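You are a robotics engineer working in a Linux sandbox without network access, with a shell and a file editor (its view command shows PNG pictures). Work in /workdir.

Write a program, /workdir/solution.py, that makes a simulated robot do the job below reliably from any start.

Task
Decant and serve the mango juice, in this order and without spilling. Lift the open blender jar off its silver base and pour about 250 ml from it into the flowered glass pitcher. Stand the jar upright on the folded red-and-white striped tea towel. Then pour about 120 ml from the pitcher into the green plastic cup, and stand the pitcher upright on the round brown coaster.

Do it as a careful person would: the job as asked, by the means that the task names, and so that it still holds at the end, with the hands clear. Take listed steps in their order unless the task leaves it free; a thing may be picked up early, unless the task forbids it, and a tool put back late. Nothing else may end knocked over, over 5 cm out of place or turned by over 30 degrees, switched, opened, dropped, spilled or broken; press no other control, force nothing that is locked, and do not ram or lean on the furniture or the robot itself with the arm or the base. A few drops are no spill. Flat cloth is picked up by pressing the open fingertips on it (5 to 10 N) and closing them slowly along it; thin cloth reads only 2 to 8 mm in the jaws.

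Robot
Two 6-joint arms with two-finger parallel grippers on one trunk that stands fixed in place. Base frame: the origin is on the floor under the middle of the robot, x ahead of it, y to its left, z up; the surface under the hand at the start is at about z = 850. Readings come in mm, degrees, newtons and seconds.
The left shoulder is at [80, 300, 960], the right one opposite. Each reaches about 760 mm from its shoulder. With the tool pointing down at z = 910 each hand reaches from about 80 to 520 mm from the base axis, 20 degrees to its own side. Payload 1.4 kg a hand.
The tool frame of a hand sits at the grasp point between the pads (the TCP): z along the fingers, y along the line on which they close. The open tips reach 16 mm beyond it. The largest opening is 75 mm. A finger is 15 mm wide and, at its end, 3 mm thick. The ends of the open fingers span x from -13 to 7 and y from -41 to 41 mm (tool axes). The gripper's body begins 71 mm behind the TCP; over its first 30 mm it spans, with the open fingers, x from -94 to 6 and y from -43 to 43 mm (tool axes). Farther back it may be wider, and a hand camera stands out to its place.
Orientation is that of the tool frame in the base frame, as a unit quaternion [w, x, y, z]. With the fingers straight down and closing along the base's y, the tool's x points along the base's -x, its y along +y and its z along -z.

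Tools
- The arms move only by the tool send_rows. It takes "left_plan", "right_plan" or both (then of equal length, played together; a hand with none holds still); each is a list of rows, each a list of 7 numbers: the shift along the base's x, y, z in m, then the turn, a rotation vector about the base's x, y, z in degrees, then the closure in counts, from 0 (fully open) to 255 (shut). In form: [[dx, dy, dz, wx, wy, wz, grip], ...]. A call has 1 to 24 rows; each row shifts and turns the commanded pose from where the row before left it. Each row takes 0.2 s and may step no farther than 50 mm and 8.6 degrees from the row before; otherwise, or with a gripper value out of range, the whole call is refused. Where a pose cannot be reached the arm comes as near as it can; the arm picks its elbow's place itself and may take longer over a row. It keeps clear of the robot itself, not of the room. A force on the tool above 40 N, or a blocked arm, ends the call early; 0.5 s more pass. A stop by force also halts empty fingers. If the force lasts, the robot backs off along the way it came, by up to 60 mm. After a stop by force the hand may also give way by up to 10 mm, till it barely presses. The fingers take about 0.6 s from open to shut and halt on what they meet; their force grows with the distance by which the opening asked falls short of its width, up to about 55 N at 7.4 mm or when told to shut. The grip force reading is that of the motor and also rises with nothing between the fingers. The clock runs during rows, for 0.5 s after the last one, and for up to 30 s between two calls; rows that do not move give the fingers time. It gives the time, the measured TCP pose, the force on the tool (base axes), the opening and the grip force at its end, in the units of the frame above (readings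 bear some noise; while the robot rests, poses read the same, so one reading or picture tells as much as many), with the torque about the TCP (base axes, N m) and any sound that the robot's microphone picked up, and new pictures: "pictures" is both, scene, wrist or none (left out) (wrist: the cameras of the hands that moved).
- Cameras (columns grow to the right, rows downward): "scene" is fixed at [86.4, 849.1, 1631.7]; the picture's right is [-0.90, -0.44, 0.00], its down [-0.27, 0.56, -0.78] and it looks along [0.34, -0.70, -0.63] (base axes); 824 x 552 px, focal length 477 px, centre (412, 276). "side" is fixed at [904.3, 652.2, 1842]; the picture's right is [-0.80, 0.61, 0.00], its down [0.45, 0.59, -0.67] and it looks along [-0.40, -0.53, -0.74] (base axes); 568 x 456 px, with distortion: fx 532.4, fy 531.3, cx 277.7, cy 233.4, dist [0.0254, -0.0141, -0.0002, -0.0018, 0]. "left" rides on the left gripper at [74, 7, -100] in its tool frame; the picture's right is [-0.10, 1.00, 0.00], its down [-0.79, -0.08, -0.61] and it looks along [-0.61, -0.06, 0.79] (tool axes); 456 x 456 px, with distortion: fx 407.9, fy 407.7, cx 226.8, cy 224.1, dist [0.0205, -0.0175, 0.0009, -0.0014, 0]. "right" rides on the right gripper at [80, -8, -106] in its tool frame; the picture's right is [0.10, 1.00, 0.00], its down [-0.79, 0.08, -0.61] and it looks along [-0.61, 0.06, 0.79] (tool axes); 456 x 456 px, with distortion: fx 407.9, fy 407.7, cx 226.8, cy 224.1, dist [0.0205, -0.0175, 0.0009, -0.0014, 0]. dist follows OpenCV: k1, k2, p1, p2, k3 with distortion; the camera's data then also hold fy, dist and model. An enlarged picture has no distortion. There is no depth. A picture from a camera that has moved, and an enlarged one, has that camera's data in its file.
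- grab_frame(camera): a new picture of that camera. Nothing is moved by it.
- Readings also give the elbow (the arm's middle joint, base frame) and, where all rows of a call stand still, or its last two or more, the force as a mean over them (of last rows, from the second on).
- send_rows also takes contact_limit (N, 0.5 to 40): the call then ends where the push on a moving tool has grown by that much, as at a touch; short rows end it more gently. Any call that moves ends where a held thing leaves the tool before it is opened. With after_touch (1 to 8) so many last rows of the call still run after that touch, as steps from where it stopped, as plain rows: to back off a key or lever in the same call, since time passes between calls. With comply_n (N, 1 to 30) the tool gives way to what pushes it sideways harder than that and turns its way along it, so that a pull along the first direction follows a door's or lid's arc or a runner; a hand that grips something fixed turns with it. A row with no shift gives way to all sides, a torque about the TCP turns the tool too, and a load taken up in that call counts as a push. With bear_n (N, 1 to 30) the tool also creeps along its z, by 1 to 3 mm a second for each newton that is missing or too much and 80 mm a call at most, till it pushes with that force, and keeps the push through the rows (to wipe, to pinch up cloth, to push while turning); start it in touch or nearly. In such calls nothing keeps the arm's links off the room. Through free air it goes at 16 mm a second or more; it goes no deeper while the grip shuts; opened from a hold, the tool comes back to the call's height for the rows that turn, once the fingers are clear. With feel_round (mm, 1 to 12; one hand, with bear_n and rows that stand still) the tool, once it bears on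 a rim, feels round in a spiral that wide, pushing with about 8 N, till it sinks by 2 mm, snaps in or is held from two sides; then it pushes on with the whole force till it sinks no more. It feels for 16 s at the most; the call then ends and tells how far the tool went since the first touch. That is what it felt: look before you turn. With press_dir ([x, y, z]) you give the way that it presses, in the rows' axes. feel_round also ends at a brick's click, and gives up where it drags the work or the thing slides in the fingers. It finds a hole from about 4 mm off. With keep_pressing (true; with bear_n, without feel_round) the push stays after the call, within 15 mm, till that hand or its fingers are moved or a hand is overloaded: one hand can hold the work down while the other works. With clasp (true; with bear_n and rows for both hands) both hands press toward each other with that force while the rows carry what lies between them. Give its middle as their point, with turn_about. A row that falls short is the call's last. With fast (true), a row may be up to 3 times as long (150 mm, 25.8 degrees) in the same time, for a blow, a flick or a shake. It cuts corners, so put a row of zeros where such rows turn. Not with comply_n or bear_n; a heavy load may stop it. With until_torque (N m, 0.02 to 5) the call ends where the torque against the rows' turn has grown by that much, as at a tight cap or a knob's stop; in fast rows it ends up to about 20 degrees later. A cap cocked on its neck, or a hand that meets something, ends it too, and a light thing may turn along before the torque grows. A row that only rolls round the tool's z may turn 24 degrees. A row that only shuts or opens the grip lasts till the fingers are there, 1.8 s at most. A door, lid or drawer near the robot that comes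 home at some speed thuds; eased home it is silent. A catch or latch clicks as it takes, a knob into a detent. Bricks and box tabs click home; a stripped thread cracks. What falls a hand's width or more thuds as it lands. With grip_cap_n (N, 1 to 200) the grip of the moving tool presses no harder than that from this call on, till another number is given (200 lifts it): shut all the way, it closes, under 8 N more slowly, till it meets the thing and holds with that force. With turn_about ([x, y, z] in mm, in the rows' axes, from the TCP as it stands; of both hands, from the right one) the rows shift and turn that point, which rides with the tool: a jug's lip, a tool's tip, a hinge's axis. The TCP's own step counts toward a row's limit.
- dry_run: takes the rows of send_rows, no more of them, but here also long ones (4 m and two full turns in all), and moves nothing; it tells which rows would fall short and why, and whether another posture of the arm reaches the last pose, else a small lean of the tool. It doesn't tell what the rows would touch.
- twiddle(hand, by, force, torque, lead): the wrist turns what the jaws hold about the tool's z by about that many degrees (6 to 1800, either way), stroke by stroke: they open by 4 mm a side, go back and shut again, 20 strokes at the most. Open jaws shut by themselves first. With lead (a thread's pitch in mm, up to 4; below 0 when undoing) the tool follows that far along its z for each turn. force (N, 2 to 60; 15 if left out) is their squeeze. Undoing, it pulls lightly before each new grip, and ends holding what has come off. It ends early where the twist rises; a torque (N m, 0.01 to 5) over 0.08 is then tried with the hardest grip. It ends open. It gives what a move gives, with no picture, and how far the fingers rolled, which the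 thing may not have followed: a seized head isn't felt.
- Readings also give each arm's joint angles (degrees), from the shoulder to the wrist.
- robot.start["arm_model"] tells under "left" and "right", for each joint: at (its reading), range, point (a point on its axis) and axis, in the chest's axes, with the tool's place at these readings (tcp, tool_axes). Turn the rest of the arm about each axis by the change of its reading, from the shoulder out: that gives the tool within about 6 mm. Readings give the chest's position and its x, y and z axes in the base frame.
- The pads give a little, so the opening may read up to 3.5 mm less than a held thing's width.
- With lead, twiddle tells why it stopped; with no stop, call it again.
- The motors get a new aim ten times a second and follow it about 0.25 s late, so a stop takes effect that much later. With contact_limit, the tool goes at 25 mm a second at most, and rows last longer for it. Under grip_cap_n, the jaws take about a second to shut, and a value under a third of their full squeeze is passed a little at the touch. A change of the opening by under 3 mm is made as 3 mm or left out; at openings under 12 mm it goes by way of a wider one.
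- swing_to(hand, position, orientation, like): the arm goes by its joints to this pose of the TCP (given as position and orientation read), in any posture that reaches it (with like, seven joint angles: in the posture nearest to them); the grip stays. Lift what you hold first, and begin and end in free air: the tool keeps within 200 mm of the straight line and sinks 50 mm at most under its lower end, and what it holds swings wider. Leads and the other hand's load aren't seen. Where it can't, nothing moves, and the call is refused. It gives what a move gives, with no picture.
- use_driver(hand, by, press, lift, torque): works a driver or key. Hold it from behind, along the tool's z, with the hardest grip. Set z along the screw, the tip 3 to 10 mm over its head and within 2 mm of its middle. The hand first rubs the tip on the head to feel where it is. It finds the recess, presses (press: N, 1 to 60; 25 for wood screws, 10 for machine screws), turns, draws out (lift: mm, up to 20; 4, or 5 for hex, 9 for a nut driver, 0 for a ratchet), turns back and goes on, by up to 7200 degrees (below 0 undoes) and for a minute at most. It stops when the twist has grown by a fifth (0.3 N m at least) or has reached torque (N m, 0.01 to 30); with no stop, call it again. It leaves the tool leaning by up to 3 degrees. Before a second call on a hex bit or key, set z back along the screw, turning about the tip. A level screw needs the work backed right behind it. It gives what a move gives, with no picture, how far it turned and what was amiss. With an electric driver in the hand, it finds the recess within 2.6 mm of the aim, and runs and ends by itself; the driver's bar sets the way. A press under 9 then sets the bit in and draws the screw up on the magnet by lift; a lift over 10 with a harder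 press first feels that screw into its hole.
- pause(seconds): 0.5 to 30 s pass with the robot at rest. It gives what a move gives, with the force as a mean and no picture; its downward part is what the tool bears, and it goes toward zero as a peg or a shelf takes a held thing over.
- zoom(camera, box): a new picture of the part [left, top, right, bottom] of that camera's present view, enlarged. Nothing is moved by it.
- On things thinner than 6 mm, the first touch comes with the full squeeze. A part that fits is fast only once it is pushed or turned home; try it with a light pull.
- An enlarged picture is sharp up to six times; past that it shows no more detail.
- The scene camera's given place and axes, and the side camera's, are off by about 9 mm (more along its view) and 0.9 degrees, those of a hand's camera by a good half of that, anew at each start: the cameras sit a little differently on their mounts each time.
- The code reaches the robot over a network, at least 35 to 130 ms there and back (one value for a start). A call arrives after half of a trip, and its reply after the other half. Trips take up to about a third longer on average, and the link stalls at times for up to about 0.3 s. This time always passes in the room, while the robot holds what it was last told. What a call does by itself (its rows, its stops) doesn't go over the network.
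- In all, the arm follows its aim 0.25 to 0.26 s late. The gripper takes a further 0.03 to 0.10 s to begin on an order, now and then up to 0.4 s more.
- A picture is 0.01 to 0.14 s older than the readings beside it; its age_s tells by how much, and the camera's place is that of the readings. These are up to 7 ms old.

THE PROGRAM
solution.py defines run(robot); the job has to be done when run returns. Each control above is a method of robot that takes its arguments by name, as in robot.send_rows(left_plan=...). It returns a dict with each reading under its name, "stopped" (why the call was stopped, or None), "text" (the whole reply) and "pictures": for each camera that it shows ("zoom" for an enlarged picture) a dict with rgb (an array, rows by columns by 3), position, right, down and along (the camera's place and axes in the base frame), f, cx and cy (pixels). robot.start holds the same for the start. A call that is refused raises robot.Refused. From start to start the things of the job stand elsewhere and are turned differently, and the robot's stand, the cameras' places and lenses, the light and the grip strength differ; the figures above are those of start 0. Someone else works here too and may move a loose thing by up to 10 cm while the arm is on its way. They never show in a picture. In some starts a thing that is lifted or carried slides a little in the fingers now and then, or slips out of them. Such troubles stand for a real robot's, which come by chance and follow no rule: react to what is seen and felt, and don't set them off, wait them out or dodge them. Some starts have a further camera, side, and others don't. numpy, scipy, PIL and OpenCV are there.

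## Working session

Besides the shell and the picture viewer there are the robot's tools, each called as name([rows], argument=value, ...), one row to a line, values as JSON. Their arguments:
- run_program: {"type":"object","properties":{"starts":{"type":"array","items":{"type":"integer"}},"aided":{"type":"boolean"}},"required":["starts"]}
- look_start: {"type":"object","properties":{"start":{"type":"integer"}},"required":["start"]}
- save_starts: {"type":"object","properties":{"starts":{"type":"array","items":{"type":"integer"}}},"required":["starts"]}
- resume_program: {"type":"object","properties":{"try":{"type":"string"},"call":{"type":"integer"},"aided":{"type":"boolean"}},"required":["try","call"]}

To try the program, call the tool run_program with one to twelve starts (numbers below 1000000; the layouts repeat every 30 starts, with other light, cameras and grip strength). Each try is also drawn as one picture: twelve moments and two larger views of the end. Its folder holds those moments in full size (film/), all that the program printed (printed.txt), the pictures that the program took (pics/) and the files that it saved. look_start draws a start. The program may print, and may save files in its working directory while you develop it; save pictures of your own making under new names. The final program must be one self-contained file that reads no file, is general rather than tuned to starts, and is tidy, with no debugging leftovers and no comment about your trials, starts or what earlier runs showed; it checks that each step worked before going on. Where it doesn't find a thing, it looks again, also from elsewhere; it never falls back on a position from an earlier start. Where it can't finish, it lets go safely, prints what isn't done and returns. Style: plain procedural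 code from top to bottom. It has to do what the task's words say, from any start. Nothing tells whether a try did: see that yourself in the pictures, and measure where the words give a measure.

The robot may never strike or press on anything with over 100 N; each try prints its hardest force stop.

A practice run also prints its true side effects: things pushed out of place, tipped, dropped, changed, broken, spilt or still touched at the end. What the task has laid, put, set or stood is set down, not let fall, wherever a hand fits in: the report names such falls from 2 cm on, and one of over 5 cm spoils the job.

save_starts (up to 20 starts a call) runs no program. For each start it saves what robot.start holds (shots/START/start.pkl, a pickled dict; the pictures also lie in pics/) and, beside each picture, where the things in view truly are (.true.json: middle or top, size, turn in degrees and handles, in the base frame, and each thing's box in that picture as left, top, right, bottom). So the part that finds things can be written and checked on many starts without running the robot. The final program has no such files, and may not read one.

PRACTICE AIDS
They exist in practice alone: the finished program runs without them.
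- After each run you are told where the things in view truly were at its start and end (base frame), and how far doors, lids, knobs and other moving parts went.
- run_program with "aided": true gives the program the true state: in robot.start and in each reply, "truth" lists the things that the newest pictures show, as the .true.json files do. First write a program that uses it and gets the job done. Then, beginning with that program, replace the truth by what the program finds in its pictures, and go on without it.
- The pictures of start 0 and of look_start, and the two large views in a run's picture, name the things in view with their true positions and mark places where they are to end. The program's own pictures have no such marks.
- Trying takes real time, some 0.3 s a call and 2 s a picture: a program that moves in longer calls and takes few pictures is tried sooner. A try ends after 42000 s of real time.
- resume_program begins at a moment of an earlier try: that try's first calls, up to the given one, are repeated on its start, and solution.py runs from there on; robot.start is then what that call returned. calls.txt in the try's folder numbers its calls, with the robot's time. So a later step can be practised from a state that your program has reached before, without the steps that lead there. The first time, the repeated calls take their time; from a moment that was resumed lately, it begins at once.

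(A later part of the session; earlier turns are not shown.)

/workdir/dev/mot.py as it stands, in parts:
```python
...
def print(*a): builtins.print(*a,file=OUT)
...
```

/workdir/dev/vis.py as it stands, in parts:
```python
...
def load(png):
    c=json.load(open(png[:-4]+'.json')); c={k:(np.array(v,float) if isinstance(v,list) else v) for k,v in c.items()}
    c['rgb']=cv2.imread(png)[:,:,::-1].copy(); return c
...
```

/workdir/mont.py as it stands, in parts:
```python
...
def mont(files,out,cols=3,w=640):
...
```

View /workdir/runs/040_start62/film.png

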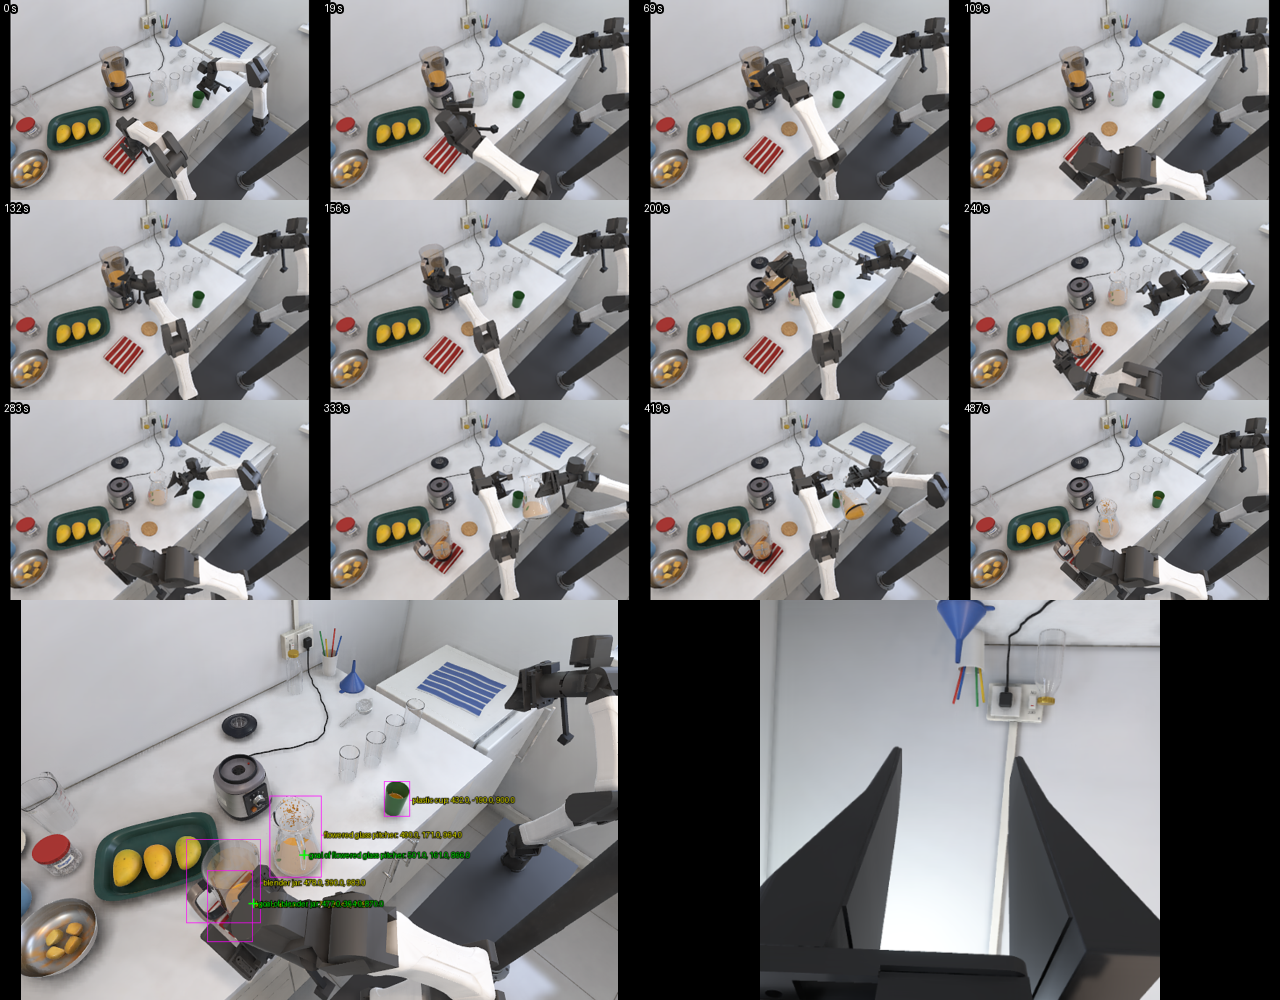

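```bash
cd /workdir && ls runs/040_start62 runs/040_start62/film && ls runs/040_start62/pics | wc -l && ls runs/040_start62/pics | tail -8 && tail -5 runs/040_start62/calls.txt | cut -c1-250
```

```text
runs/040_start62:
calls.txt
film
film.png
pics
printed.txt
solution.py

runs/040_start62/film:
00_0s.png
01_19s.png
02_69s.png
03_109s.png
04_132s.png
05_156s.png
06_200s.png
07_240s.png
08_283s.png
09_333s.png
10_419s.png
11_487s.png
418
380_zoom.json
380_zoom.png
381_zoom.json
381_zoom.png
382_zoom.json
382_zoom.png
383_zoom.json
383_zoom.png
347 474.5 s zoom
348 474.6 s zoom
349 479.7 s send_rows
350 483.1 s send_rows
351 486.5 s send_rows
```

```bash
cd /workdir && cmp solution.py runs/040_start62/solution.py && echo same; cat mont.py; cat runs/040_start62/pics/383_zoom.json; echo; sed -n 1,12p runs/040_start62/calls.txt; grep -n pause runs/040_start62/calls.txt; ls runs/040_start62/pics | head -20
```

```text
same
import sys,cv2,numpy as np
def mont(files,out,cols=3,w=640):
    ims=[]
    for f in files:
        im=cv2.imread(f) if isinstance(f,str) else f
        if im is None: continue
        im=cv2.resize(im,(w,int(im.shape[0]*w/im.shape[1])),interpolation=cv2.INTER_AREA if im.shape[1]>w else cv2.INTER_CUBIC)
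        if isinstance(f,str): cv2.putText(im,f[-30:],(4,14),0,0.45,(0,0,255),1)
        ims.append(im)
    h=max(i.shape[0] for i in ims)
    rows=(len(ims)+cols-1)//cols
    M=np.zeros((rows*h,cols*w,3),np.uint8)
    for k,i in enumerate(ims):
        M[k//cols*h:k//cols*h+i.shape[0],k%cols*w:k%cols*w+w]=i
    cv2.imwrite(out,M)
if __name__=='__main__':
    mont(sys.argv[4:],sys.argv[1],int(sys.argv[2]),int(sys.argv[3]))
{"position": [969.2, 582.2, 1818.4], "right": [-0.7497, 0.6618, 0.0], "down": [0.4721, 0.5348, -0.7008], "along": [-0.4638, -0.5253, -0.7134], "f": 1119.2, "cx": 189.4, "cy": 52.7, "age_s": 0.053}
1 0.1 s zoom
2 4.6 s send_rows
3 4.7 s zoom
4 4.8 s zoom
5 9.3 s send_rows
6 9.3 s zoom
7 9.4 s zoom
8 9.5 s zoom
9 9.6 s zoom
10 9.6 s zoom
11 9.7 s zoom
12 9.8 s zoom
114:114 189.8 s pause
116:116 194.7 s pause
126:126 205.0 s pause
128:128 209.8 s pause
240:240 347.0 s pause
242:242 352.1 s pause
252:252 362.1 s pause
254:254 367.1 s pause
264:264 377.8 s pause
266:266 382.8 s pause
276:276 391.9 s pause
278:278 396.9 s pause
288:288 406.2 s pause
290:290 411.2 s pause
300:300 420.3 s pause
302:302 425.3 s pause
000_left.json
000_left.png
000_right.json
000_right.png
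000_scene.json
000_scene.png
000_side.json
000_side.png
001_zoom.json
001_zoom.png
003_zoom.json
003_zoom.png
004_zoom.json
004_zoom.png
007_zoom.json
007_zoom.png
008_zoom.json
008_zoom.png
009_zoom.json
009_zoom.png
```

```bash
cd /workdir && cat dev/base.py; cat dev/pulses.py; ls dev
```

```text
import glob,pickle,sys,numpy as np
np.set_printoptions(precision=1,suppress=True,linewidth=200)
exec(''.join(open(f).read() for f in sorted(glob.glob('/workdir/src/[a-h]_*.py'))))
def logof(d): return pickle.loads(b''.join(open(f,'rb').read() for f in sorted(glob.glob(glob.glob(f'/workdir/runs/{d}')[0]+'/log.*'))))
exec(open('/workdir/dev/base.py').read())
import re
NAMES={'jar':'blender jar','pitcher':'flowered glass pitcher'}
for run in sys.argv[1:]:
    L=logof(run)['log']; out=open(glob.glob(f'/workdir/runs/{run}')[0]+'/out.txt').read()
    print(run,re.findall(r'\[\d\d t\d+\] +level jar (\w+) L([\d.]+) c([\d.]+)',out))
    prev=None
    for k,e in enumerate(L):
        if e['m']=='pause' and 'tip' in e['stack'] and L[k+1]['m']=='send_rows':
            h=[h for h in HANDS if e['arms'][h]['holds']][0]; name=e['arms'][h]['holds']
            def tl(e): return tilt_of(tool_at(h,e['arms'][h]['aim'])@e['held'][h]),tilt_of(tool_at(h,np.delete(e['reply'][h+'_joint angles'],2)+e['off'][h])@e['held'][h]),[t['tilt'] for t in e['reply'].get('truth',[]) if t['name']==NAMES[name]]
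            lv=re.findall(r'\[(\d+) t\d+\] +level (\w+) (\w+) L([\d.]+) c([\d.]+)',out); c=min(int(l[0]) for l in lv if int(l[0])>e['call'])
            a,b,d=tl(L[k-2]),tl(L[k-1]),tl(e)
            print(f"  {e['call']} {name} pre {a[0]:.1f}->{a[1]:.1f} {a[2]} top {b[0]:.1f}->{b[1]:.1f} {b[2]} after {d[1]:.1f} {d[2]} t {L[k-1]['t']-L[k-2]['t']:.1f} real {[round(L[k+j]['real']) for j in (-2,-1,0,1,2)]}",[(l[2][:2],float(l[3])) for l in lv if int(l[0])==c and float(l[4])>.3])
armerr.py
armerr2.py
base.py
bench.py
blocked.py
calib.py
col.py
dbg.py
ds.py
e1.py
e2.py
e3.py
e4.py
e5.py
e6.py
e7.py
ed.py
exp_head.py
f2.py
fake.py
fing.py
fing2.py
fingfit.py
fit.py
fitall.py
fric.py
held.py
inhand.py
jl.py
kin.py
lay.py
levs.py
lg.py
mot.py
mv.py
pulses.py
reach1.py
reach2.py
replay.py
resume.py
rows96.py
rp.py
rp_show.py
shape.py
show.py
side.py
src_013
st.py
stiff.py
stub.py
stub2.py
t_b.py
t_c.py
t_d.py
t_e.py
t_edge.py
t_geo.py
t_plan.py
t_survey.py
t_sw2.py
t_swing.py
t_towel.py
track.py
truth.py
ts.sh
vis.py
x_blk.py
x_blk2.py
x_blk3.py
x_grip.py
x_serve.py
x_tmp.py
xv.sh
```

```bash
cd /workdir && cat > dev/last.py <<'EOF'
# last.py RUN... : the pictures in which the levels were last read (pitcher after the jar's pour, cup after the pitcher's)
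import sys,glob,json,re,cv2,numpy as np
sys.path.insert(0,'/workdir'); from mont import mont
def groups(run):
    calls=[l.split() for l in open(f'{run}/calls.txt')]
    pics=sorted(f for f in glob.glob(f'{run}/pics/*_zoom.png'))
    zooms=[int(c[0]) for c in calls if c[3]=='zoom']
    assert len(zooms)==len(pics),(len(zooms),len(pics))
    pic=dict(zip(zooms,pics)); kind={int(c[0]):c[3] for c in calls}
    p=[int(c[0]) for c in calls if c[3]=='pause'][1::2]
    out=[]
    for k in p:
        g=[]; j=k+1
        while kind.get(j)=='zoom': g.append(pic[j]); j+=1
        out.append((k,g))
    return out
if __name__=='__main__':
  ims=[]
  for run in sys.argv[1:]:
    G=groups(run); ks=[k for k,_ in G]; print(run,[(k,len(g)) for k,g in G])
    cut=int(np.argmax(np.diff(ks)))
    for k,g in (G[cut],G[-1]):
        n=len(g); sel=g[-3:] if n>5 else g[-2:]+[None]
        for f in sel:
            im=cv2.imread(f) if f else np.zeros((10,10,3),np.uint8); s=300/max(im.shape[:2])
            im=cv2.resize(im,None,fx=s,fy=s,interpolation=cv2.INTER_AREA); o=np.zeros((300,300,3),np.uint8); o[:im.shape[0],:im.shape[1]]=im[:300,:300]
            if f: cv2.putText(o,f[5:].replace('/pics/',' ')[:-9],(3,14),0,0.45,(0,0,255),1)
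            ims.append(o)
  mont(ims,'v/m.jpg',6,300)
EOF
python dev/last.py runs/040_start6*
```

```text
runs/040_start62 [(116, 7), (128, 7), (242, 7), (254, 7), (266, 7), (278, 7), (290, 7), (302, 7)]
runs/040_start63 [(171, 7), (183, 7), (306, 6), (317, 6), (328, 6), (339, 6)]
runs/040_start64 [(126, 7), (138, 7), (264, 7), (276, 7), (288, 7)]
runs/040_start65 [(168, 7), (180, 7), (295, 7), (307, 7), (319, 7)]
runs/040_start66 [(177, 7), (189, 7), (315, 6), (326, 6), (337, 6), (348, 6)]
```

View /workdir/v/m.jpg

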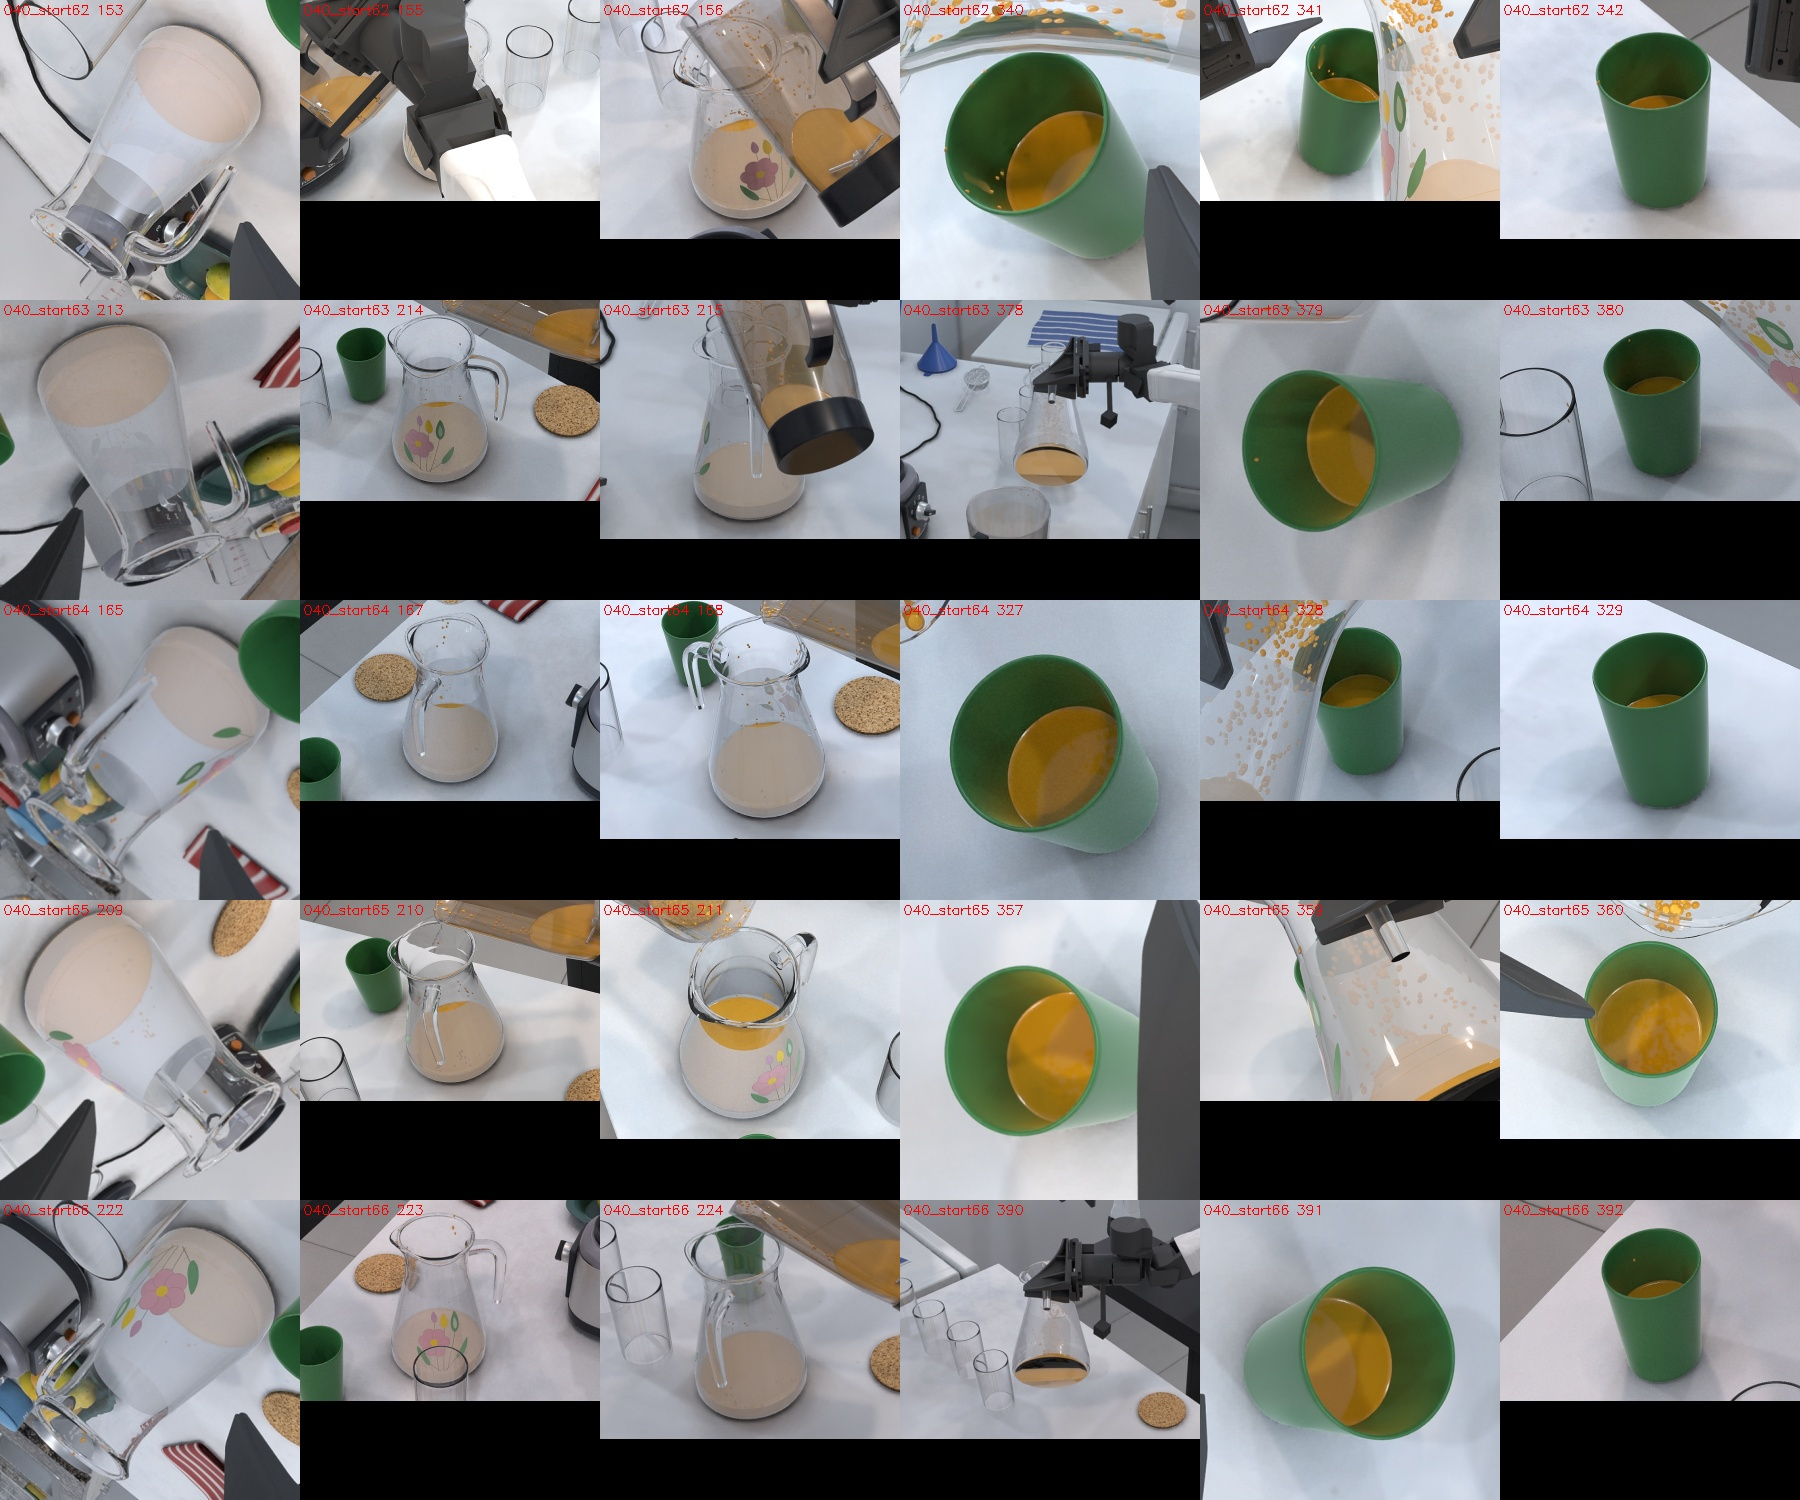

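```bash
cd /workdir && cat > dev/cupcheck.py <<'EOF'
# cupcheck.py RUN x y : the cup's level from the gap between its far rim and the juice's far edge in the fixed cameras' last pictures
import sys,json,cv2,numpy as np
sys.path.insert(0,'/workdir/dev'); from last import groups
run,cx,cy=sys.argv[1],float(sys.argv[2]),float(sys.argv[3]); res=[]
for f in groups(run)[-1][1][-2:]:
    c=json.load(open(f[:-4]+'.json')); P=np.array(c['position']); R=np.array([c['right'],c['down'],c['along']])
    if P[2]<1500: continue
    im=cv2.GaussianBlur(cv2.imread(f).astype(np.float32),(0,0),1); b,g,r=cv2.split(im)
    cup=((g>1.15*r)&(g>1.08*b))|((r>1.05*g)&(g>1.6*b)); juice=(r>1.0*g)&(g>1.6*b)
    pr=lambda p:(lambda l:l[:2]/l[2]*c['f']+[c['cx'],c['cy']])(R@(np.array(p)-P))
    u=np.array([cx,cy])-P[:2]; u/=np.linalg.norm(u); at=lambda rr,z:pr([cx+u[0]*rr,cy+u[1]*rr,850+z])
    n,lab,st,cen=cv2.connectedComponentsWithStats(cv2.morphologyEx(cup.astype(np.uint8),cv2.MORPH_CLOSE,np.ones((7,7))))
    k=1+np.argmax(st[1:,4]); d=at(35,50)-at(35,100); d/=np.linalg.norm(d)
    yy,xx=np.nonzero(lab==k); s=xx*d[0]+yy*d[1]; top=np.percentile(s,0.05)
    j=cv2.morphologyEx((juice&(lab==k)).astype(np.uint8),cv2.MORPH_OPEN,np.ones((5,5))); yy,xx=np.nonzero(j)
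    if len(yy)<100: continue
    gap=np.percentile(xx*d[0]+yy*d[1],0.3)-top
    zs=np.arange(10,100,.1); ri=26+9*(zs-3)/97; z=zs[np.argmin([abs((at(a,z)-at(36.5,100))@d-gap) for a,z in zip(ri,zs)])]
    rt=26+9*(z-3)/97; res.append(f"{z:.1f} mm = {np.pi*(z-3)*(26**2+26*rt+rt**2)/3000:.0f} ml")
print(run,res)
EOF
python dev/cupcheck.py runs/040_start62 432 -190; python dev/cupcheck.py runs/040_start63 535 -108; python dev/cupcheck.py runs/040_start64 467 -57; python dev/cupcheck.py runs/040_start65 441 -214; python dev/cupcheck.py runs/040_start66 458 -98
```

```text
runs/040_start62 ['62.5 mm = 155 ml', '50.4 mm = 119 ml']
runs/040_start63 ['93.5 mm = 261 ml']
runs/040_start64 ['50.1 mm = 118 ml', '49.8 mm = 117 ml']
runs/040_start65 ['99.9 mm = 285 ml', '49.3 mm = 115 ml']
runs/040_start66 ['74.8 mm = 195 ml']
```

```bash
cd /workdir && awk -F'[][ ]' '$2>=200 && $2<=352' runs/039_start55/out.txt | cut -c1-170 | head -130
```

```text
[201 t322]     see pitcher  ri17  d0/0.0   ERR [8, -4, 0]
[205 t327]     see pitcher  ri21  d0/0.0   ERR [8, -4, 0]
[208 t330]     see pitcher  ri15  d0/0.0   ERR [8, -4, 0]
[209 t331]  > grip_and_lift right pitcher 22.0
[211 t333]     see pitcher held ri12  d2/1.4  tilt 1.4 w15.6 slid [0, 4, 1] ERR lip [5, -3, 1] tilt -0.5
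[216 t342]   GRIP right 14.6 57.1
[216 t342]   > check_hold right
[219 t342]    > find_in_jaws pitcher 10.0
[219 t342]      see pitcher held ri-3 sc-29 si-36  d50/47.2 BIG tilt 26.3 w14.6 slid [25, 0, 39] ERR lip [7, -1, 2] tilt +0.2
[219 t342] > put_aside right
[221 t356]  GRIP right 14.0 56.9
[227 t361]  > find_in_jaws pitcher 10.0
[227 t361]    see pitcher held ri-31 sc-41 si-27  d31/29.4 BIG tilt 40.3 w14.0 slid [35, 1, 67] ERR lip [10, -3, 2] tilt +0.2
[227 t361]  > let_go right 1.0
[232 t381]   GRIP right 12.0 9.7
[233 t382]   GRIP right 12.0 10.1
[234 t386]   GRIP right 12.2 10.2
[235 t391]   GRIP right 12.4 11.7
[238 t391]     see pitcher held ri14 sc8 si2  d6/5.3 BIG tilt 4.2 w12.4 slid [-1, 5, 63] ERR lip [8, -5, -1] tilt -0.0
[240 t397] > pick_up pitcher cup coaster
[242 t397]    see pitcher  sc20 si7  d5/0.8   ERR [8, -3, 0]
[243 t397]    see cup  sc4  d0/0.0   
[245 t397]    see coaster  sc20 si13  d0/0.1   
[247 t406]  > inspect pitcher left
[251 t409]     see pitcher  sc27 si8 le17  d1/0.8   ERR [7, -3, 1]
[251 t409]  > reach_grasp left pitcher
[251 t409]   > approach left pitcher
[255 t412]      see pitcher  sc24 si7 le18  d0/0.0   ERR [7, -3, 1]
[263 t422]     see pitcher  le13 sc25 si1  d1/0.1   ERR [7, -2, 1]
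[268 t428]     see pitcher  le15  d0/0.1   ERR [7, -2, 1]
[272 t432]     see pitcher  le17  d0/0.0   ERR [7, -2, 1]
[277 t437]     see pitcher  le13  d0/0.0   ERR [7, -2, 1]
[279 t439]  > grip_and_lift left pitcher 22.0
[281 t441]     see pitcher held le11  d3/0.6  tilt 0.5 w15.2 slid [0, 3, 1] ERR lip [7, 1, 0] tilt -1.4
[286 t450]   > check_hold left
[289 t450]      see pitcher held le11 sc12 si11  d21/5.8 BIG tilt 3.4 w15.4 slid [3, -1, 1] ERR lip [7, 1, 0] tilt +0.4
[289 t450] > raise_clear left
[290 t455]  > check_hold left
[293 t455]     see pitcher held le25 sc18 si13  d2/0.6  tilt 3.0 w15.2 slid [3, -1, 1] ERR lip [7, 0, 1] tilt -0.1
[293 t455] > pour pitcher cup 120.0
[293 t455]  > approach left cup
[297 t460]     see cup  sc24 si17 le0  d0/0.0   
[297 t460]     see pitcher held sc22 si17 le11  d3/0.7  tilt 2.5 w15.2 slid [3, 0, 1] ERR lip [8, -1, 1] tilt +0.3
[298 t464]  > watch_pour left cup -150.0
[303 t470]    see cup  le0 ri24 sc33 si37  d0/0.0   
[303 t470]    see pitcher held le21 ri18 sc11 si8  d3/0.6  tilt 1.1 w15.2 slid [3, 0, 2] ERR lip [9, -1, 1] tilt +0.1
[304 t477]  GRIP left 14.2 57.1
[309 t478]    see cup  le0 ri31 sc33 si37  d0/0.0   
[309 t478]    see pitcher held le-6 ri-11 sc1 si2  d17/9.1 BIG tilt 43.5 w14.2 slid [8, 4, 6] ERR lip [11, -4, 0] tilt +0.4
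[314 t485]    see cup  le0 ri32 sc32 si37  d0/0.0   
[314 t485]    see pitcher held le10 ri9 sc8 si8  d2/0.3  tilt 67.3 w14.2 slid [9, 5, 6] ERR lip [11, -2, 0] tilt +0.2
[314 t485]  > tip left cup -150.0 40.0
[323 t500]    see cup  le0 ri33 sc33 si36  d0/0.0   
[323 t500]    see pitcher held le11 ri10 sc10 si8  d3/0.4  tilt 64.3 w14.2 slid [9, 5, 6] ERR lip [11, -3, 1] tilt -0.0
[326 t500]    level cup right L70.4 c0.01 lo66 el38 V180
[326 t500]    level cup scene L68.9 c0.02 lo62 el35 V176
[326 t500]    level cup side L60.4 c0.04 lo60 el37 V149
[326 t500]    POURED cup model 32 -> 32 UNSHOWN sd 34 left 204
[326 t500]    LATE 3.4 reserve 40 go True
[326 t500]  > tip left cup -150.0 47.8
[335 t517]    see cup  le0 ri31 sc33 si36  d0/0.0   
[335 t517]    see pitcher held le12 ri10 sc10 si8  d0/0.3  tilt 66.3 w14.0 slid [9, 5, 5] ERR lip [12, -2, 3] tilt -0.8
[338 t517]    level cup right L67.9 c0.05 lo66 el38 V172
[338 t517]    level cup scene L68.5 c0.07 lo62 el35 V174
[338 t517]    level cup side L66.0 c0.08 lo60 el37 V166
[338 t517]    POURED cup model 74 -> 74 UNSHOWN sd 37 left 162
[338 t517]    LATE 3.4 reserve 0 go False
[339 t524]  GRIP left 11.0 57.1
[340 t527]  > check_hold left
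[344 t527]     see pitcher held le6 sc5 si7 ri8  d9/4.5  tilt 11.5 w11.0 slid [12, 1, 6] ERR lip [9, -1, 0] tilt -0.5
[344 t527]  > seek_level pitcher cup
[348 t532]     level cup right L82.5 c0.02 lo72 el34 V221
[348 t532]     level cup scene L70.1 c0.07 lo62 el35 V180
[348 t532]     level cup side L65.1 c0.08 lo60 el37 V163
[348 t532]     POURED cup model 74 -> 74 UNSHOWN sd 46 left 162
[348 t532]     NO VIEWPOINT right
[351 t532]     level pitcher right L52.7 c0.02 lo50 el20 V588
[351 t532]     level pitcher scene L19.4 c0.81 lo5 el27 V172
[351 t532]     level pitcher side L18.3 c0.50 lo5 el30 V158
[351 t532]     POURED cup model 74 -> 71  sd 11 left 165
[351 t532] < pour False
[351 t532] > pour pitcher cup 120.0
[352 t538]  > approach left cup
```

```bash
cd /workdir && cat > dev/cupcheck.py <<'EOF'
# cupcheck.py RUN:x:y ... : the cup's level from the gap between its far rim and the juice's far edge (fixed cameras, last pictures)
import sys,json,cv2,numpy as np
sys.path.insert(0,'/workdir/dev'); from last import groups,mont
ims=[]
for arg in sys.argv[1:]:
  run,cx,cy=arg.split(':'); cx,cy=float(cx),float(cy); res=[]
  for f in groups(run)[-1][1][-2:]:
    c=json.load(open(f[:-4]+'.json')); P=np.array(c['position']); R=np.array([c['right'],c['down'],c['along']])
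    if P[2]<1500: continue
    raw=cv2.imread(f); im=cv2.GaussianBlur(raw.astype(np.float32),(0,0),1.2); px=im.reshape(-1,3); px=px[px.min(1)>.75*px.max(1)]
    b,g,r=cv2.split(im/np.median(px,0).astype(np.float32))
    green=cv2.morphologyEx(((g>1.2*r)&(g>1.15*b)).astype(np.uint8),cv2.MORPH_OPEN,np.ones((3,3)))
    n,lab,st,cen=cv2.connectedComponentsWithStats(green)
    if n<2: continue
    hull=np.zeros_like(green); cv2.fillConvexPoly(hull,cv2.convexHull(cv2.findNonZero((lab==1+np.argmax(st[1:,4])).astype(np.uint8))),1)
    pr=lambda p:(lambda l:l[:2]/l[2]*c['f']+[c['cx'],c['cy']])(R@(np.array(p)-P))
    u=np.array([cx,cy])-P[:2]; u/=np.linalg.norm(u); at=lambda rr,z:pr([cx+u[0]*rr,cy+u[1]*rr,850+z])
    d=at(35,50)-at(35,100); d/=np.linalg.norm(d)
    yy,xx=np.nonzero(hull); top=(xx*d[0]+yy*d[1]).min()
    j=cv2.morphologyEx(((r>g)&(g>1.6*b)&(hull>0)).astype(np.uint8),cv2.MORPH_OPEN,np.ones((3,3)))
    n,lab,st,cen=cv2.connectedComponentsWithStats(j)
    if n<2 or st[1:,4].max()<200: continue
    j=(lab==1+np.argmax(st[1:,4])).astype(np.uint8); yy,xx=np.nonzero(j); gap=np.percentile(xx*d[0]+yy*d[1],0.3)-top
    zs=np.arange(10,100,.1); ri=26+9*(zs-3)/97; z=zs[np.argmin([abs((at(a,z)-at(36.5,100))@d-gap) for a,z in zip(ri,zs)])]
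    rt=26+9*(z-3)/97; res.append(f"{z:.1f} mm = {np.pi*(z-3)*(26**2+26*rt+rt**2)/3000:.0f} ml")
    for m,col in((hull,(255,0,0)),(j,(255,255,255))): cv2.drawContours(raw,cv2.findContours(m,0,1)[0],-1,col,1)
    x,y,w,h=cv2.boundingRect(hull); o=raw[max(y-20,0):y+h+20,max(x-40,0):x+w+40]; o=cv2.resize(o,(300,int(300*o.shape[0]/o.shape[1])))[:420].copy(); cv2.putText(o,run[-2:]+' '+res[-1],(3,16),0,0.55,(0,0,255),2); ims.append(o)
  print(run,res)
mont(ims,'v/m.jpg',5,300)
EOF
python dev/cupcheck.py runs/040_start62:432:-190 runs/040_start63:535:-108 runs/040_start64:467:-57 runs/040_start65:441:-214 runs/040_start66:458:-98
```

```text
runs/040_start62 ['48.5 mm = 113 ml', '50.0 mm = 117 ml']
runs/040_start63 ['52.9 mm = 126 ml']
runs/040_start64 ['49.5 mm = 116 ml', '49.5 mm = 116 ml']
runs/040_start65 ['50.2 mm = 118 ml']
runs/040_start66 ['49.8 mm = 117 ml']
```

View /workdir/v/m.jpg

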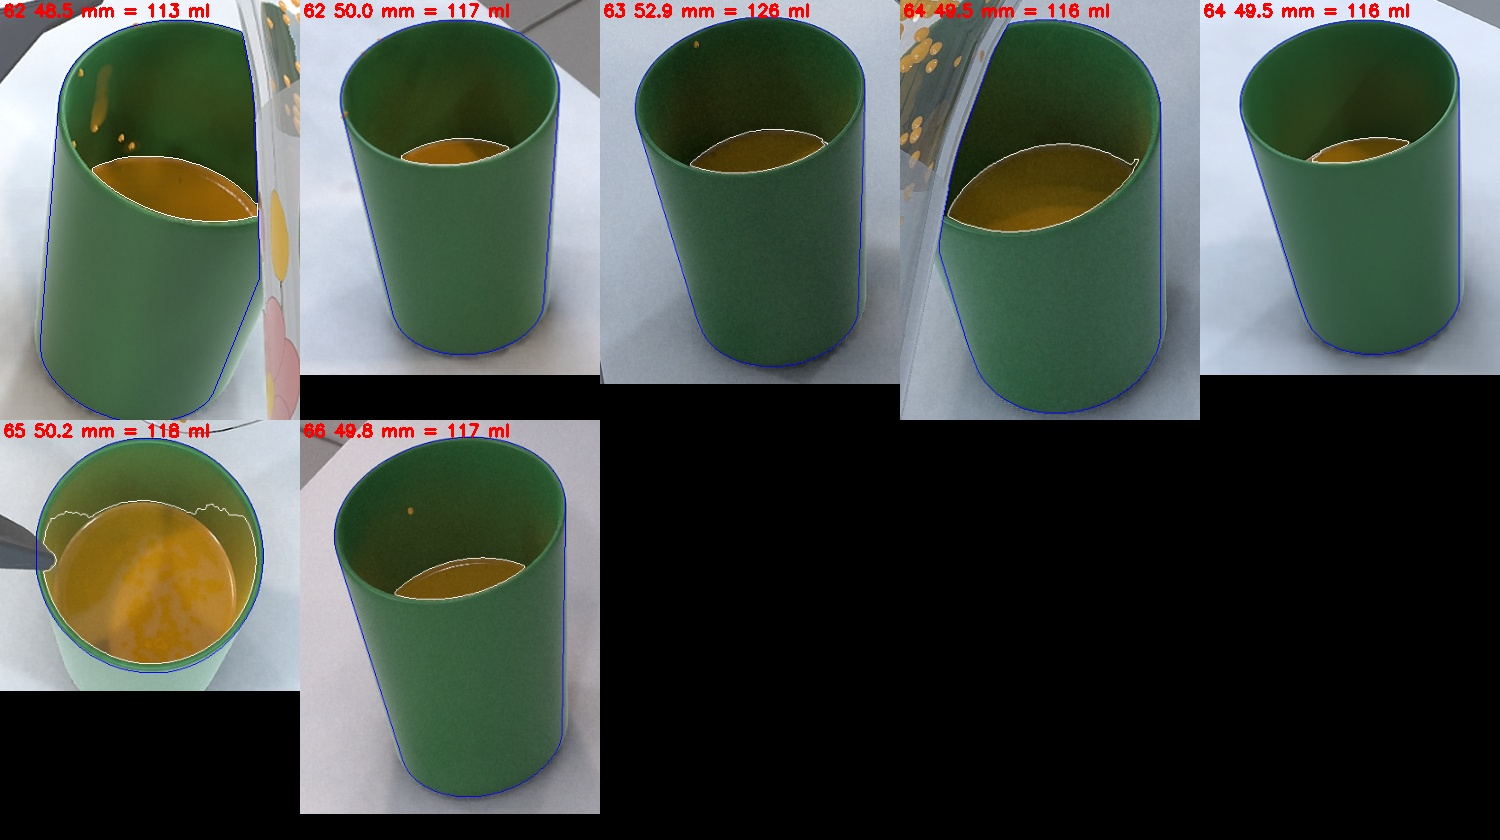

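```bash
cd /workdir && awk -F'[][ ]' '$2>=150 && $2<=225' runs/039_start56/out.txt | cut -c1-170; OMP_NUM_THREADS=1 python dev/pulses.py 039_start56
```

```text
[152 t246]     see pitcher  sc14 si19 le0  d1/0.2   ERR [8, -7, 2]
[152 t246]     see jar held sc47 si32 le10  d5/0.6  tilt 6.1 w13.1 slid [-1, 6, 1] ERR lip [1, -11, 1] tilt -0.9
[153 t252]  > watch_pour left pitcher 120.0
[158 t256]    see pitcher  le0 ri16 sc13 si28  d1/0.0   ERR [8, -8, 2]
[158 t256]    see jar held le39 ri41 sc13 si10  d3/0.6  tilt 6.9 w13.1 slid [-1, 6, 1] ERR lip [5, -9, 1] tilt -0.2
[163 t263]    see pitcher  le0 ri14 sc9 si32  d0/0.0   ERR [8, -8, 2]
[163 t263]    see jar held le30 ri18 sc16 si7  d3/0.4  tilt 42.6 w13.1 slid [0, 6, 1] ERR lip [7, -8, 2] tilt -0.3
[168 t268]    see pitcher  le0 ri17 sc8 si29  d0/0.0   ERR [8, -8, 2]
[168 t268]    see jar held le36 ri27 sc24 si10  d1/0.3  tilt 56.1 w13.1 slid [0, 6, 1] ERR lip [5, -10, 1] tilt +0.3
[168 t268]  > tip left pitcher 120.0 170.0
[177 t284]    see pitcher  le0 ri13 sc11 si29  d0/0.0   ERR [9, -7, 2]
[177 t284]    see jar held le38 ri28 sc29 si9  d3/0.6  tilt 56.5 w13.1 slid [0, 6, 1] ERR lip [6, -9, 1] tilt +0.2
[180 t284]    level pitcher right L19.2 c0.60 lo5 el34 V169
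[180 t284]    level pitcher scene L15.1 c0.19 lo60 el63 V117
[180 t284]    level pitcher side L17.6 c0.75 lo5 el56 V149
[180 t284]    POURED pitcher model 153 -> 162  sd 10 left 154
[180 t284]    LATE 0.8 reserve -8 go True
[180 t284]  > tip left pitcher 120.0 70.2
[181 t291]   GRIP left 12.5 51.2
[184 t299]   GRIP left 11.5 51.4
[189 t301]    see pitcher  le0 ri12 sc4 si30  d0/0.0   ERR [9, -7, 2]
[189 t301]    see jar held le31 ri23 sc26 si7  d11/5.0 BIG tilt 55.6 w11.5 slid [0, 1, -1] ERR lip [9, -8, 0] tilt +0.7
[192 t301]    level pitcher right L20.8 c0.53 lo5 el34 V190
[192 t301]    level pitcher scene L8.2 c0.17 lo60 el63 V34
[192 t301]    level pitcher side L19.9 c0.70 lo5 el56 V179
[192 t301]    POURED pitcher model 162 -> 187  sd 10 left 130
[192 t301]    LATE -2.0 reserve -129 go True
[192 t301]  > tip left pitcher 120.0 50.6
[201 t319]    see pitcher  le0 ri13 sc10 si26  d0/0.0   ERR [9, -7, 2]
[201 t319]    see jar held le41 ri27 sc28 si10  d1/0.1  tilt 60.6 w11.5 slid [0, 1, -1] ERR lip [6, -10, 2] tilt +0.4
[204 t319]    level pitcher right L22.5 c0.52 lo5 el34 V213
[204 t319]    level pitcher scene L8.3 c0.16 lo60 el63 V35
[204 t319]    level pitcher side L20.5 c0.68 lo5 el56 V187
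[204 t319]    POURED pitcher model 251 -> 218  sd 9 left 99
[204 t319]    LATE -0.6 reserve 1 go True
[204 t319]  > tip left pitcher 120.0 25.7
[213 t335]    see pitcher  le0 ri13 sc6 si25  d0/0.0   ERR [9, -7, 2]
[213 t335]    see jar held le40 ri28 sc30 si10  d0/0.0  tilt 60.4 w11.5 slid [0, 1, -1] ERR lip [9, -8, 1] tilt +0.4
[216 t335]    level pitcher right L25.6 c0.56 lo5 el34 V253
[216 t335]    level pitcher scene L8.1 c0.15 lo60 el63 V33
[216 t335]    level pitcher side L23.3 c0.68 lo5 el56 V223
[216 t335]    POURED pitcher model 276 -> 254  sd 9 left 63
[216 t335]    LATE 0.5 reserve 0 go True
[218 t346]  > check_hold left
[222 t346]     see jar held le37 sc32 si12 ri11  d3/1.0  tilt 1.4 w11.5 slid [0, 1, 0] ERR lip [6, -9, 2] tilt +0.2
[222 t346] > stand jar towel
[223 t352]  > approach left towel
039_start56 [('scene', '72.7', '0.48'), ('side', '70.7', '0.61'), ('left', '84.2', '0.49')]
  171 jar pre 71.6->71.8 [72] top 81.1->80.4 [80] after 80.3 [80] t 3.3 real [43, 231, 166, 169, 3] [('ri', 19.2), ('si', 17.6)]
  183 jar pre 73.7->74.4 [72] top 82.7->83.0 [80] after 82.9 [80] t 3.3 real [27, 150, 147, 176, 16] [('ri', 20.8), ('si', 19.9)]
  195 jar pre 71.1->71.8 [71] top 80.1->80.7 [80] after 80.7 [80] t 3.3 real [27, 96, 112, 151, 5] [('ri', 22.5), ('si', 20.5)]
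  207 jar pre 72.8->72.9 [73] top 82.3->83.3 [83] after 83.4 [83] t 3.3 real [30, 130, 106, 150, 9] [('ri', 25.6), ('si', 23.3)]
  332 pitcher pre 80.9->81.6 [81] top 89.1->90.5 [90] after 90.4 [90] t 3.1 real [54, 134, 104, 117, 4] []
  344 pitcher pre 82.4->82.8 [83] top 91.1->91.8 [92] after 91.8 [92] t 3.0 real [48, 98, 58, 66, 4] [('ri', 38.8), ('sc', 38.8), ('si', 38.9)]
  356 pitcher pre 84.4->85.6 [86] top 92.1->93.3 [93] after 93.3 [93] t 2.8 real [26, 64, 45, 64, 4] [('ri', 48.7), ('sc', 48.4), ('si', 48.3)]
  368 pitcher pre 84.6->85.4 [85] top 92.8->94.0 [94] after 93.9 [94] t 3.1 real [24, 59, 41, 54, 3] [('ri', 53.0), ('sc', 53.2), ('si', 53.3)]
```

```bash
cd /workdir && awk -F'[][ ]' '$2>=462 && $2<=550' runs/039_start55/out.txt | cut -c1-230
```

```text
[463 t689]  > check_hold left
[467 t689]     see pitcher held le18 sc15 si12 ri3  d4/1.5  tilt 11.6 w10.0 slid [12, 2, 7] ERR lip [11, -2, 1] tilt +0.5
[467 t689] > stand pitcher coaster
[468 t696]  > approach left coaster
[472 t699]     see coaster  sc23 si24 le0  d0/0.0   
[472 t699]     see pitcher held sc23 si17 le12  d1/1.1  tilt 4.0 w10.0 slid [12, 1, 7] ERR lip [9, -1, 0] tilt +0.2
[479 t709]    see coaster  le0 ri18 sc22 si23  d0/0.0   
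[479 t709]    see pitcher held le9 ri9 sc11 si5  d12/2.5 BIG tilt 1.4 w10.0 slid [14, 2, 7] ERR lip [10, -5, 1] tilt -0.5
[485 t716]    see pitcher held le10 ri5 sc10 si3  d10/5.4 BIG tilt 2.6 w10.0 slid [17, 0, 3] ERR lip [9, -2, 1] tilt -0.4
[485 t716]    see coaster  le0 ri11 sc11 si8  d0/0.0   
[493 t724]    see pitcher held le22 ri12 sc11 si11  d1/0.2  tilt 5.0 w10.0 slid [17, 1, 3] ERR lip [9, -2, 1] tilt +0.0
[493 t724]  > find_again coaster
[493 t724]     cand coaster []
[493 t724]  < find_again False
[493 t724]    see coaster  le0 ri-9 sc-7 si0 UNSEEN d0/0.0   
[493 t724]  > let_go left 0.0
[496 t732]   STOP time_s: 732.5
[497 t736]   <! let_go Stopped('the left arm was stopped in row 4 (left hand): the arm was blocked; the commanded pose is now the measured one')
[497 t736]  <! stand Stopped('the left arm was stopped in row 4 (left hand): the arm was blocked; the commanded pose is now the measured one')
[497 t736] > raise_clear left
[498 t741]  > check_hold left
[502 t741]     see pitcher held le17 sc16 si8 ri8  d10/4.1  tilt 19.2 w10.0 slid [13, 1, 4] ERR lip [9, -3, 1] tilt +0.3
[502 t741] > raise_clear left
[503 t745]  > check_hold left
[507 t745]     see pitcher held le28 sc17 si10 ri8  d1/0.3  tilt 19.2 w10.0 slid [13, 1, 4] ERR lip [10, -2, 1] tilt +0.3
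[507 t745] > stand pitcher coaster
[509 t752]  > approach left coaster
[516 t761]    see coaster  le0 ri20 sc18 si14  d0/0.0   
[516 t761]    see pitcher held le27 ri19 sc11 si5  d2/0.4  tilt 13.7 w10.0 slid [13, 2, 4] ERR lip [10, -3, 1] tilt +0.7
[524 t769]    see pitcher held le22 ri12 sc11 si9  d1/0.3  tilt 6.0 w10.0 slid [13, 2, 4] ERR lip [10, -1, 0] tilt -0.1
[524 t769]    see coaster  le0 ri8 sc5 si-3  d0/0.0   
[532 t776]    see pitcher held le21 ri15 sc11 si10  d1/0.1  tilt 5.0 w10.0 slid [13, 2, 4] ERR lip [9, -2, 0] tilt -0.1
[532 t776]  > find_again coaster
[532 t776]     cand coaster []
[532 t776]  < find_again False
[532 t776]    see coaster  le0 ri-9 sc-8 si0 UNSEEN d0/0.0   
[532 t776]  > let_go left 0.0
[543 t792]    see pitcher  le9 ri12 sc17 si14  d8/2.0   ERR [10, -1, 0]
[543 t792]  > find_again coaster
[543 t792]     cand coaster []
[543 t792]  < find_again False
[543 t792]    see coaster  le0 ri-9 sc-5 si0 UNSEEN d0/0.0   
[547 t809] cpu 192 real 4593 pics 303 {'jar': 92, 'pitcher': 113, 'cup': 123}
```

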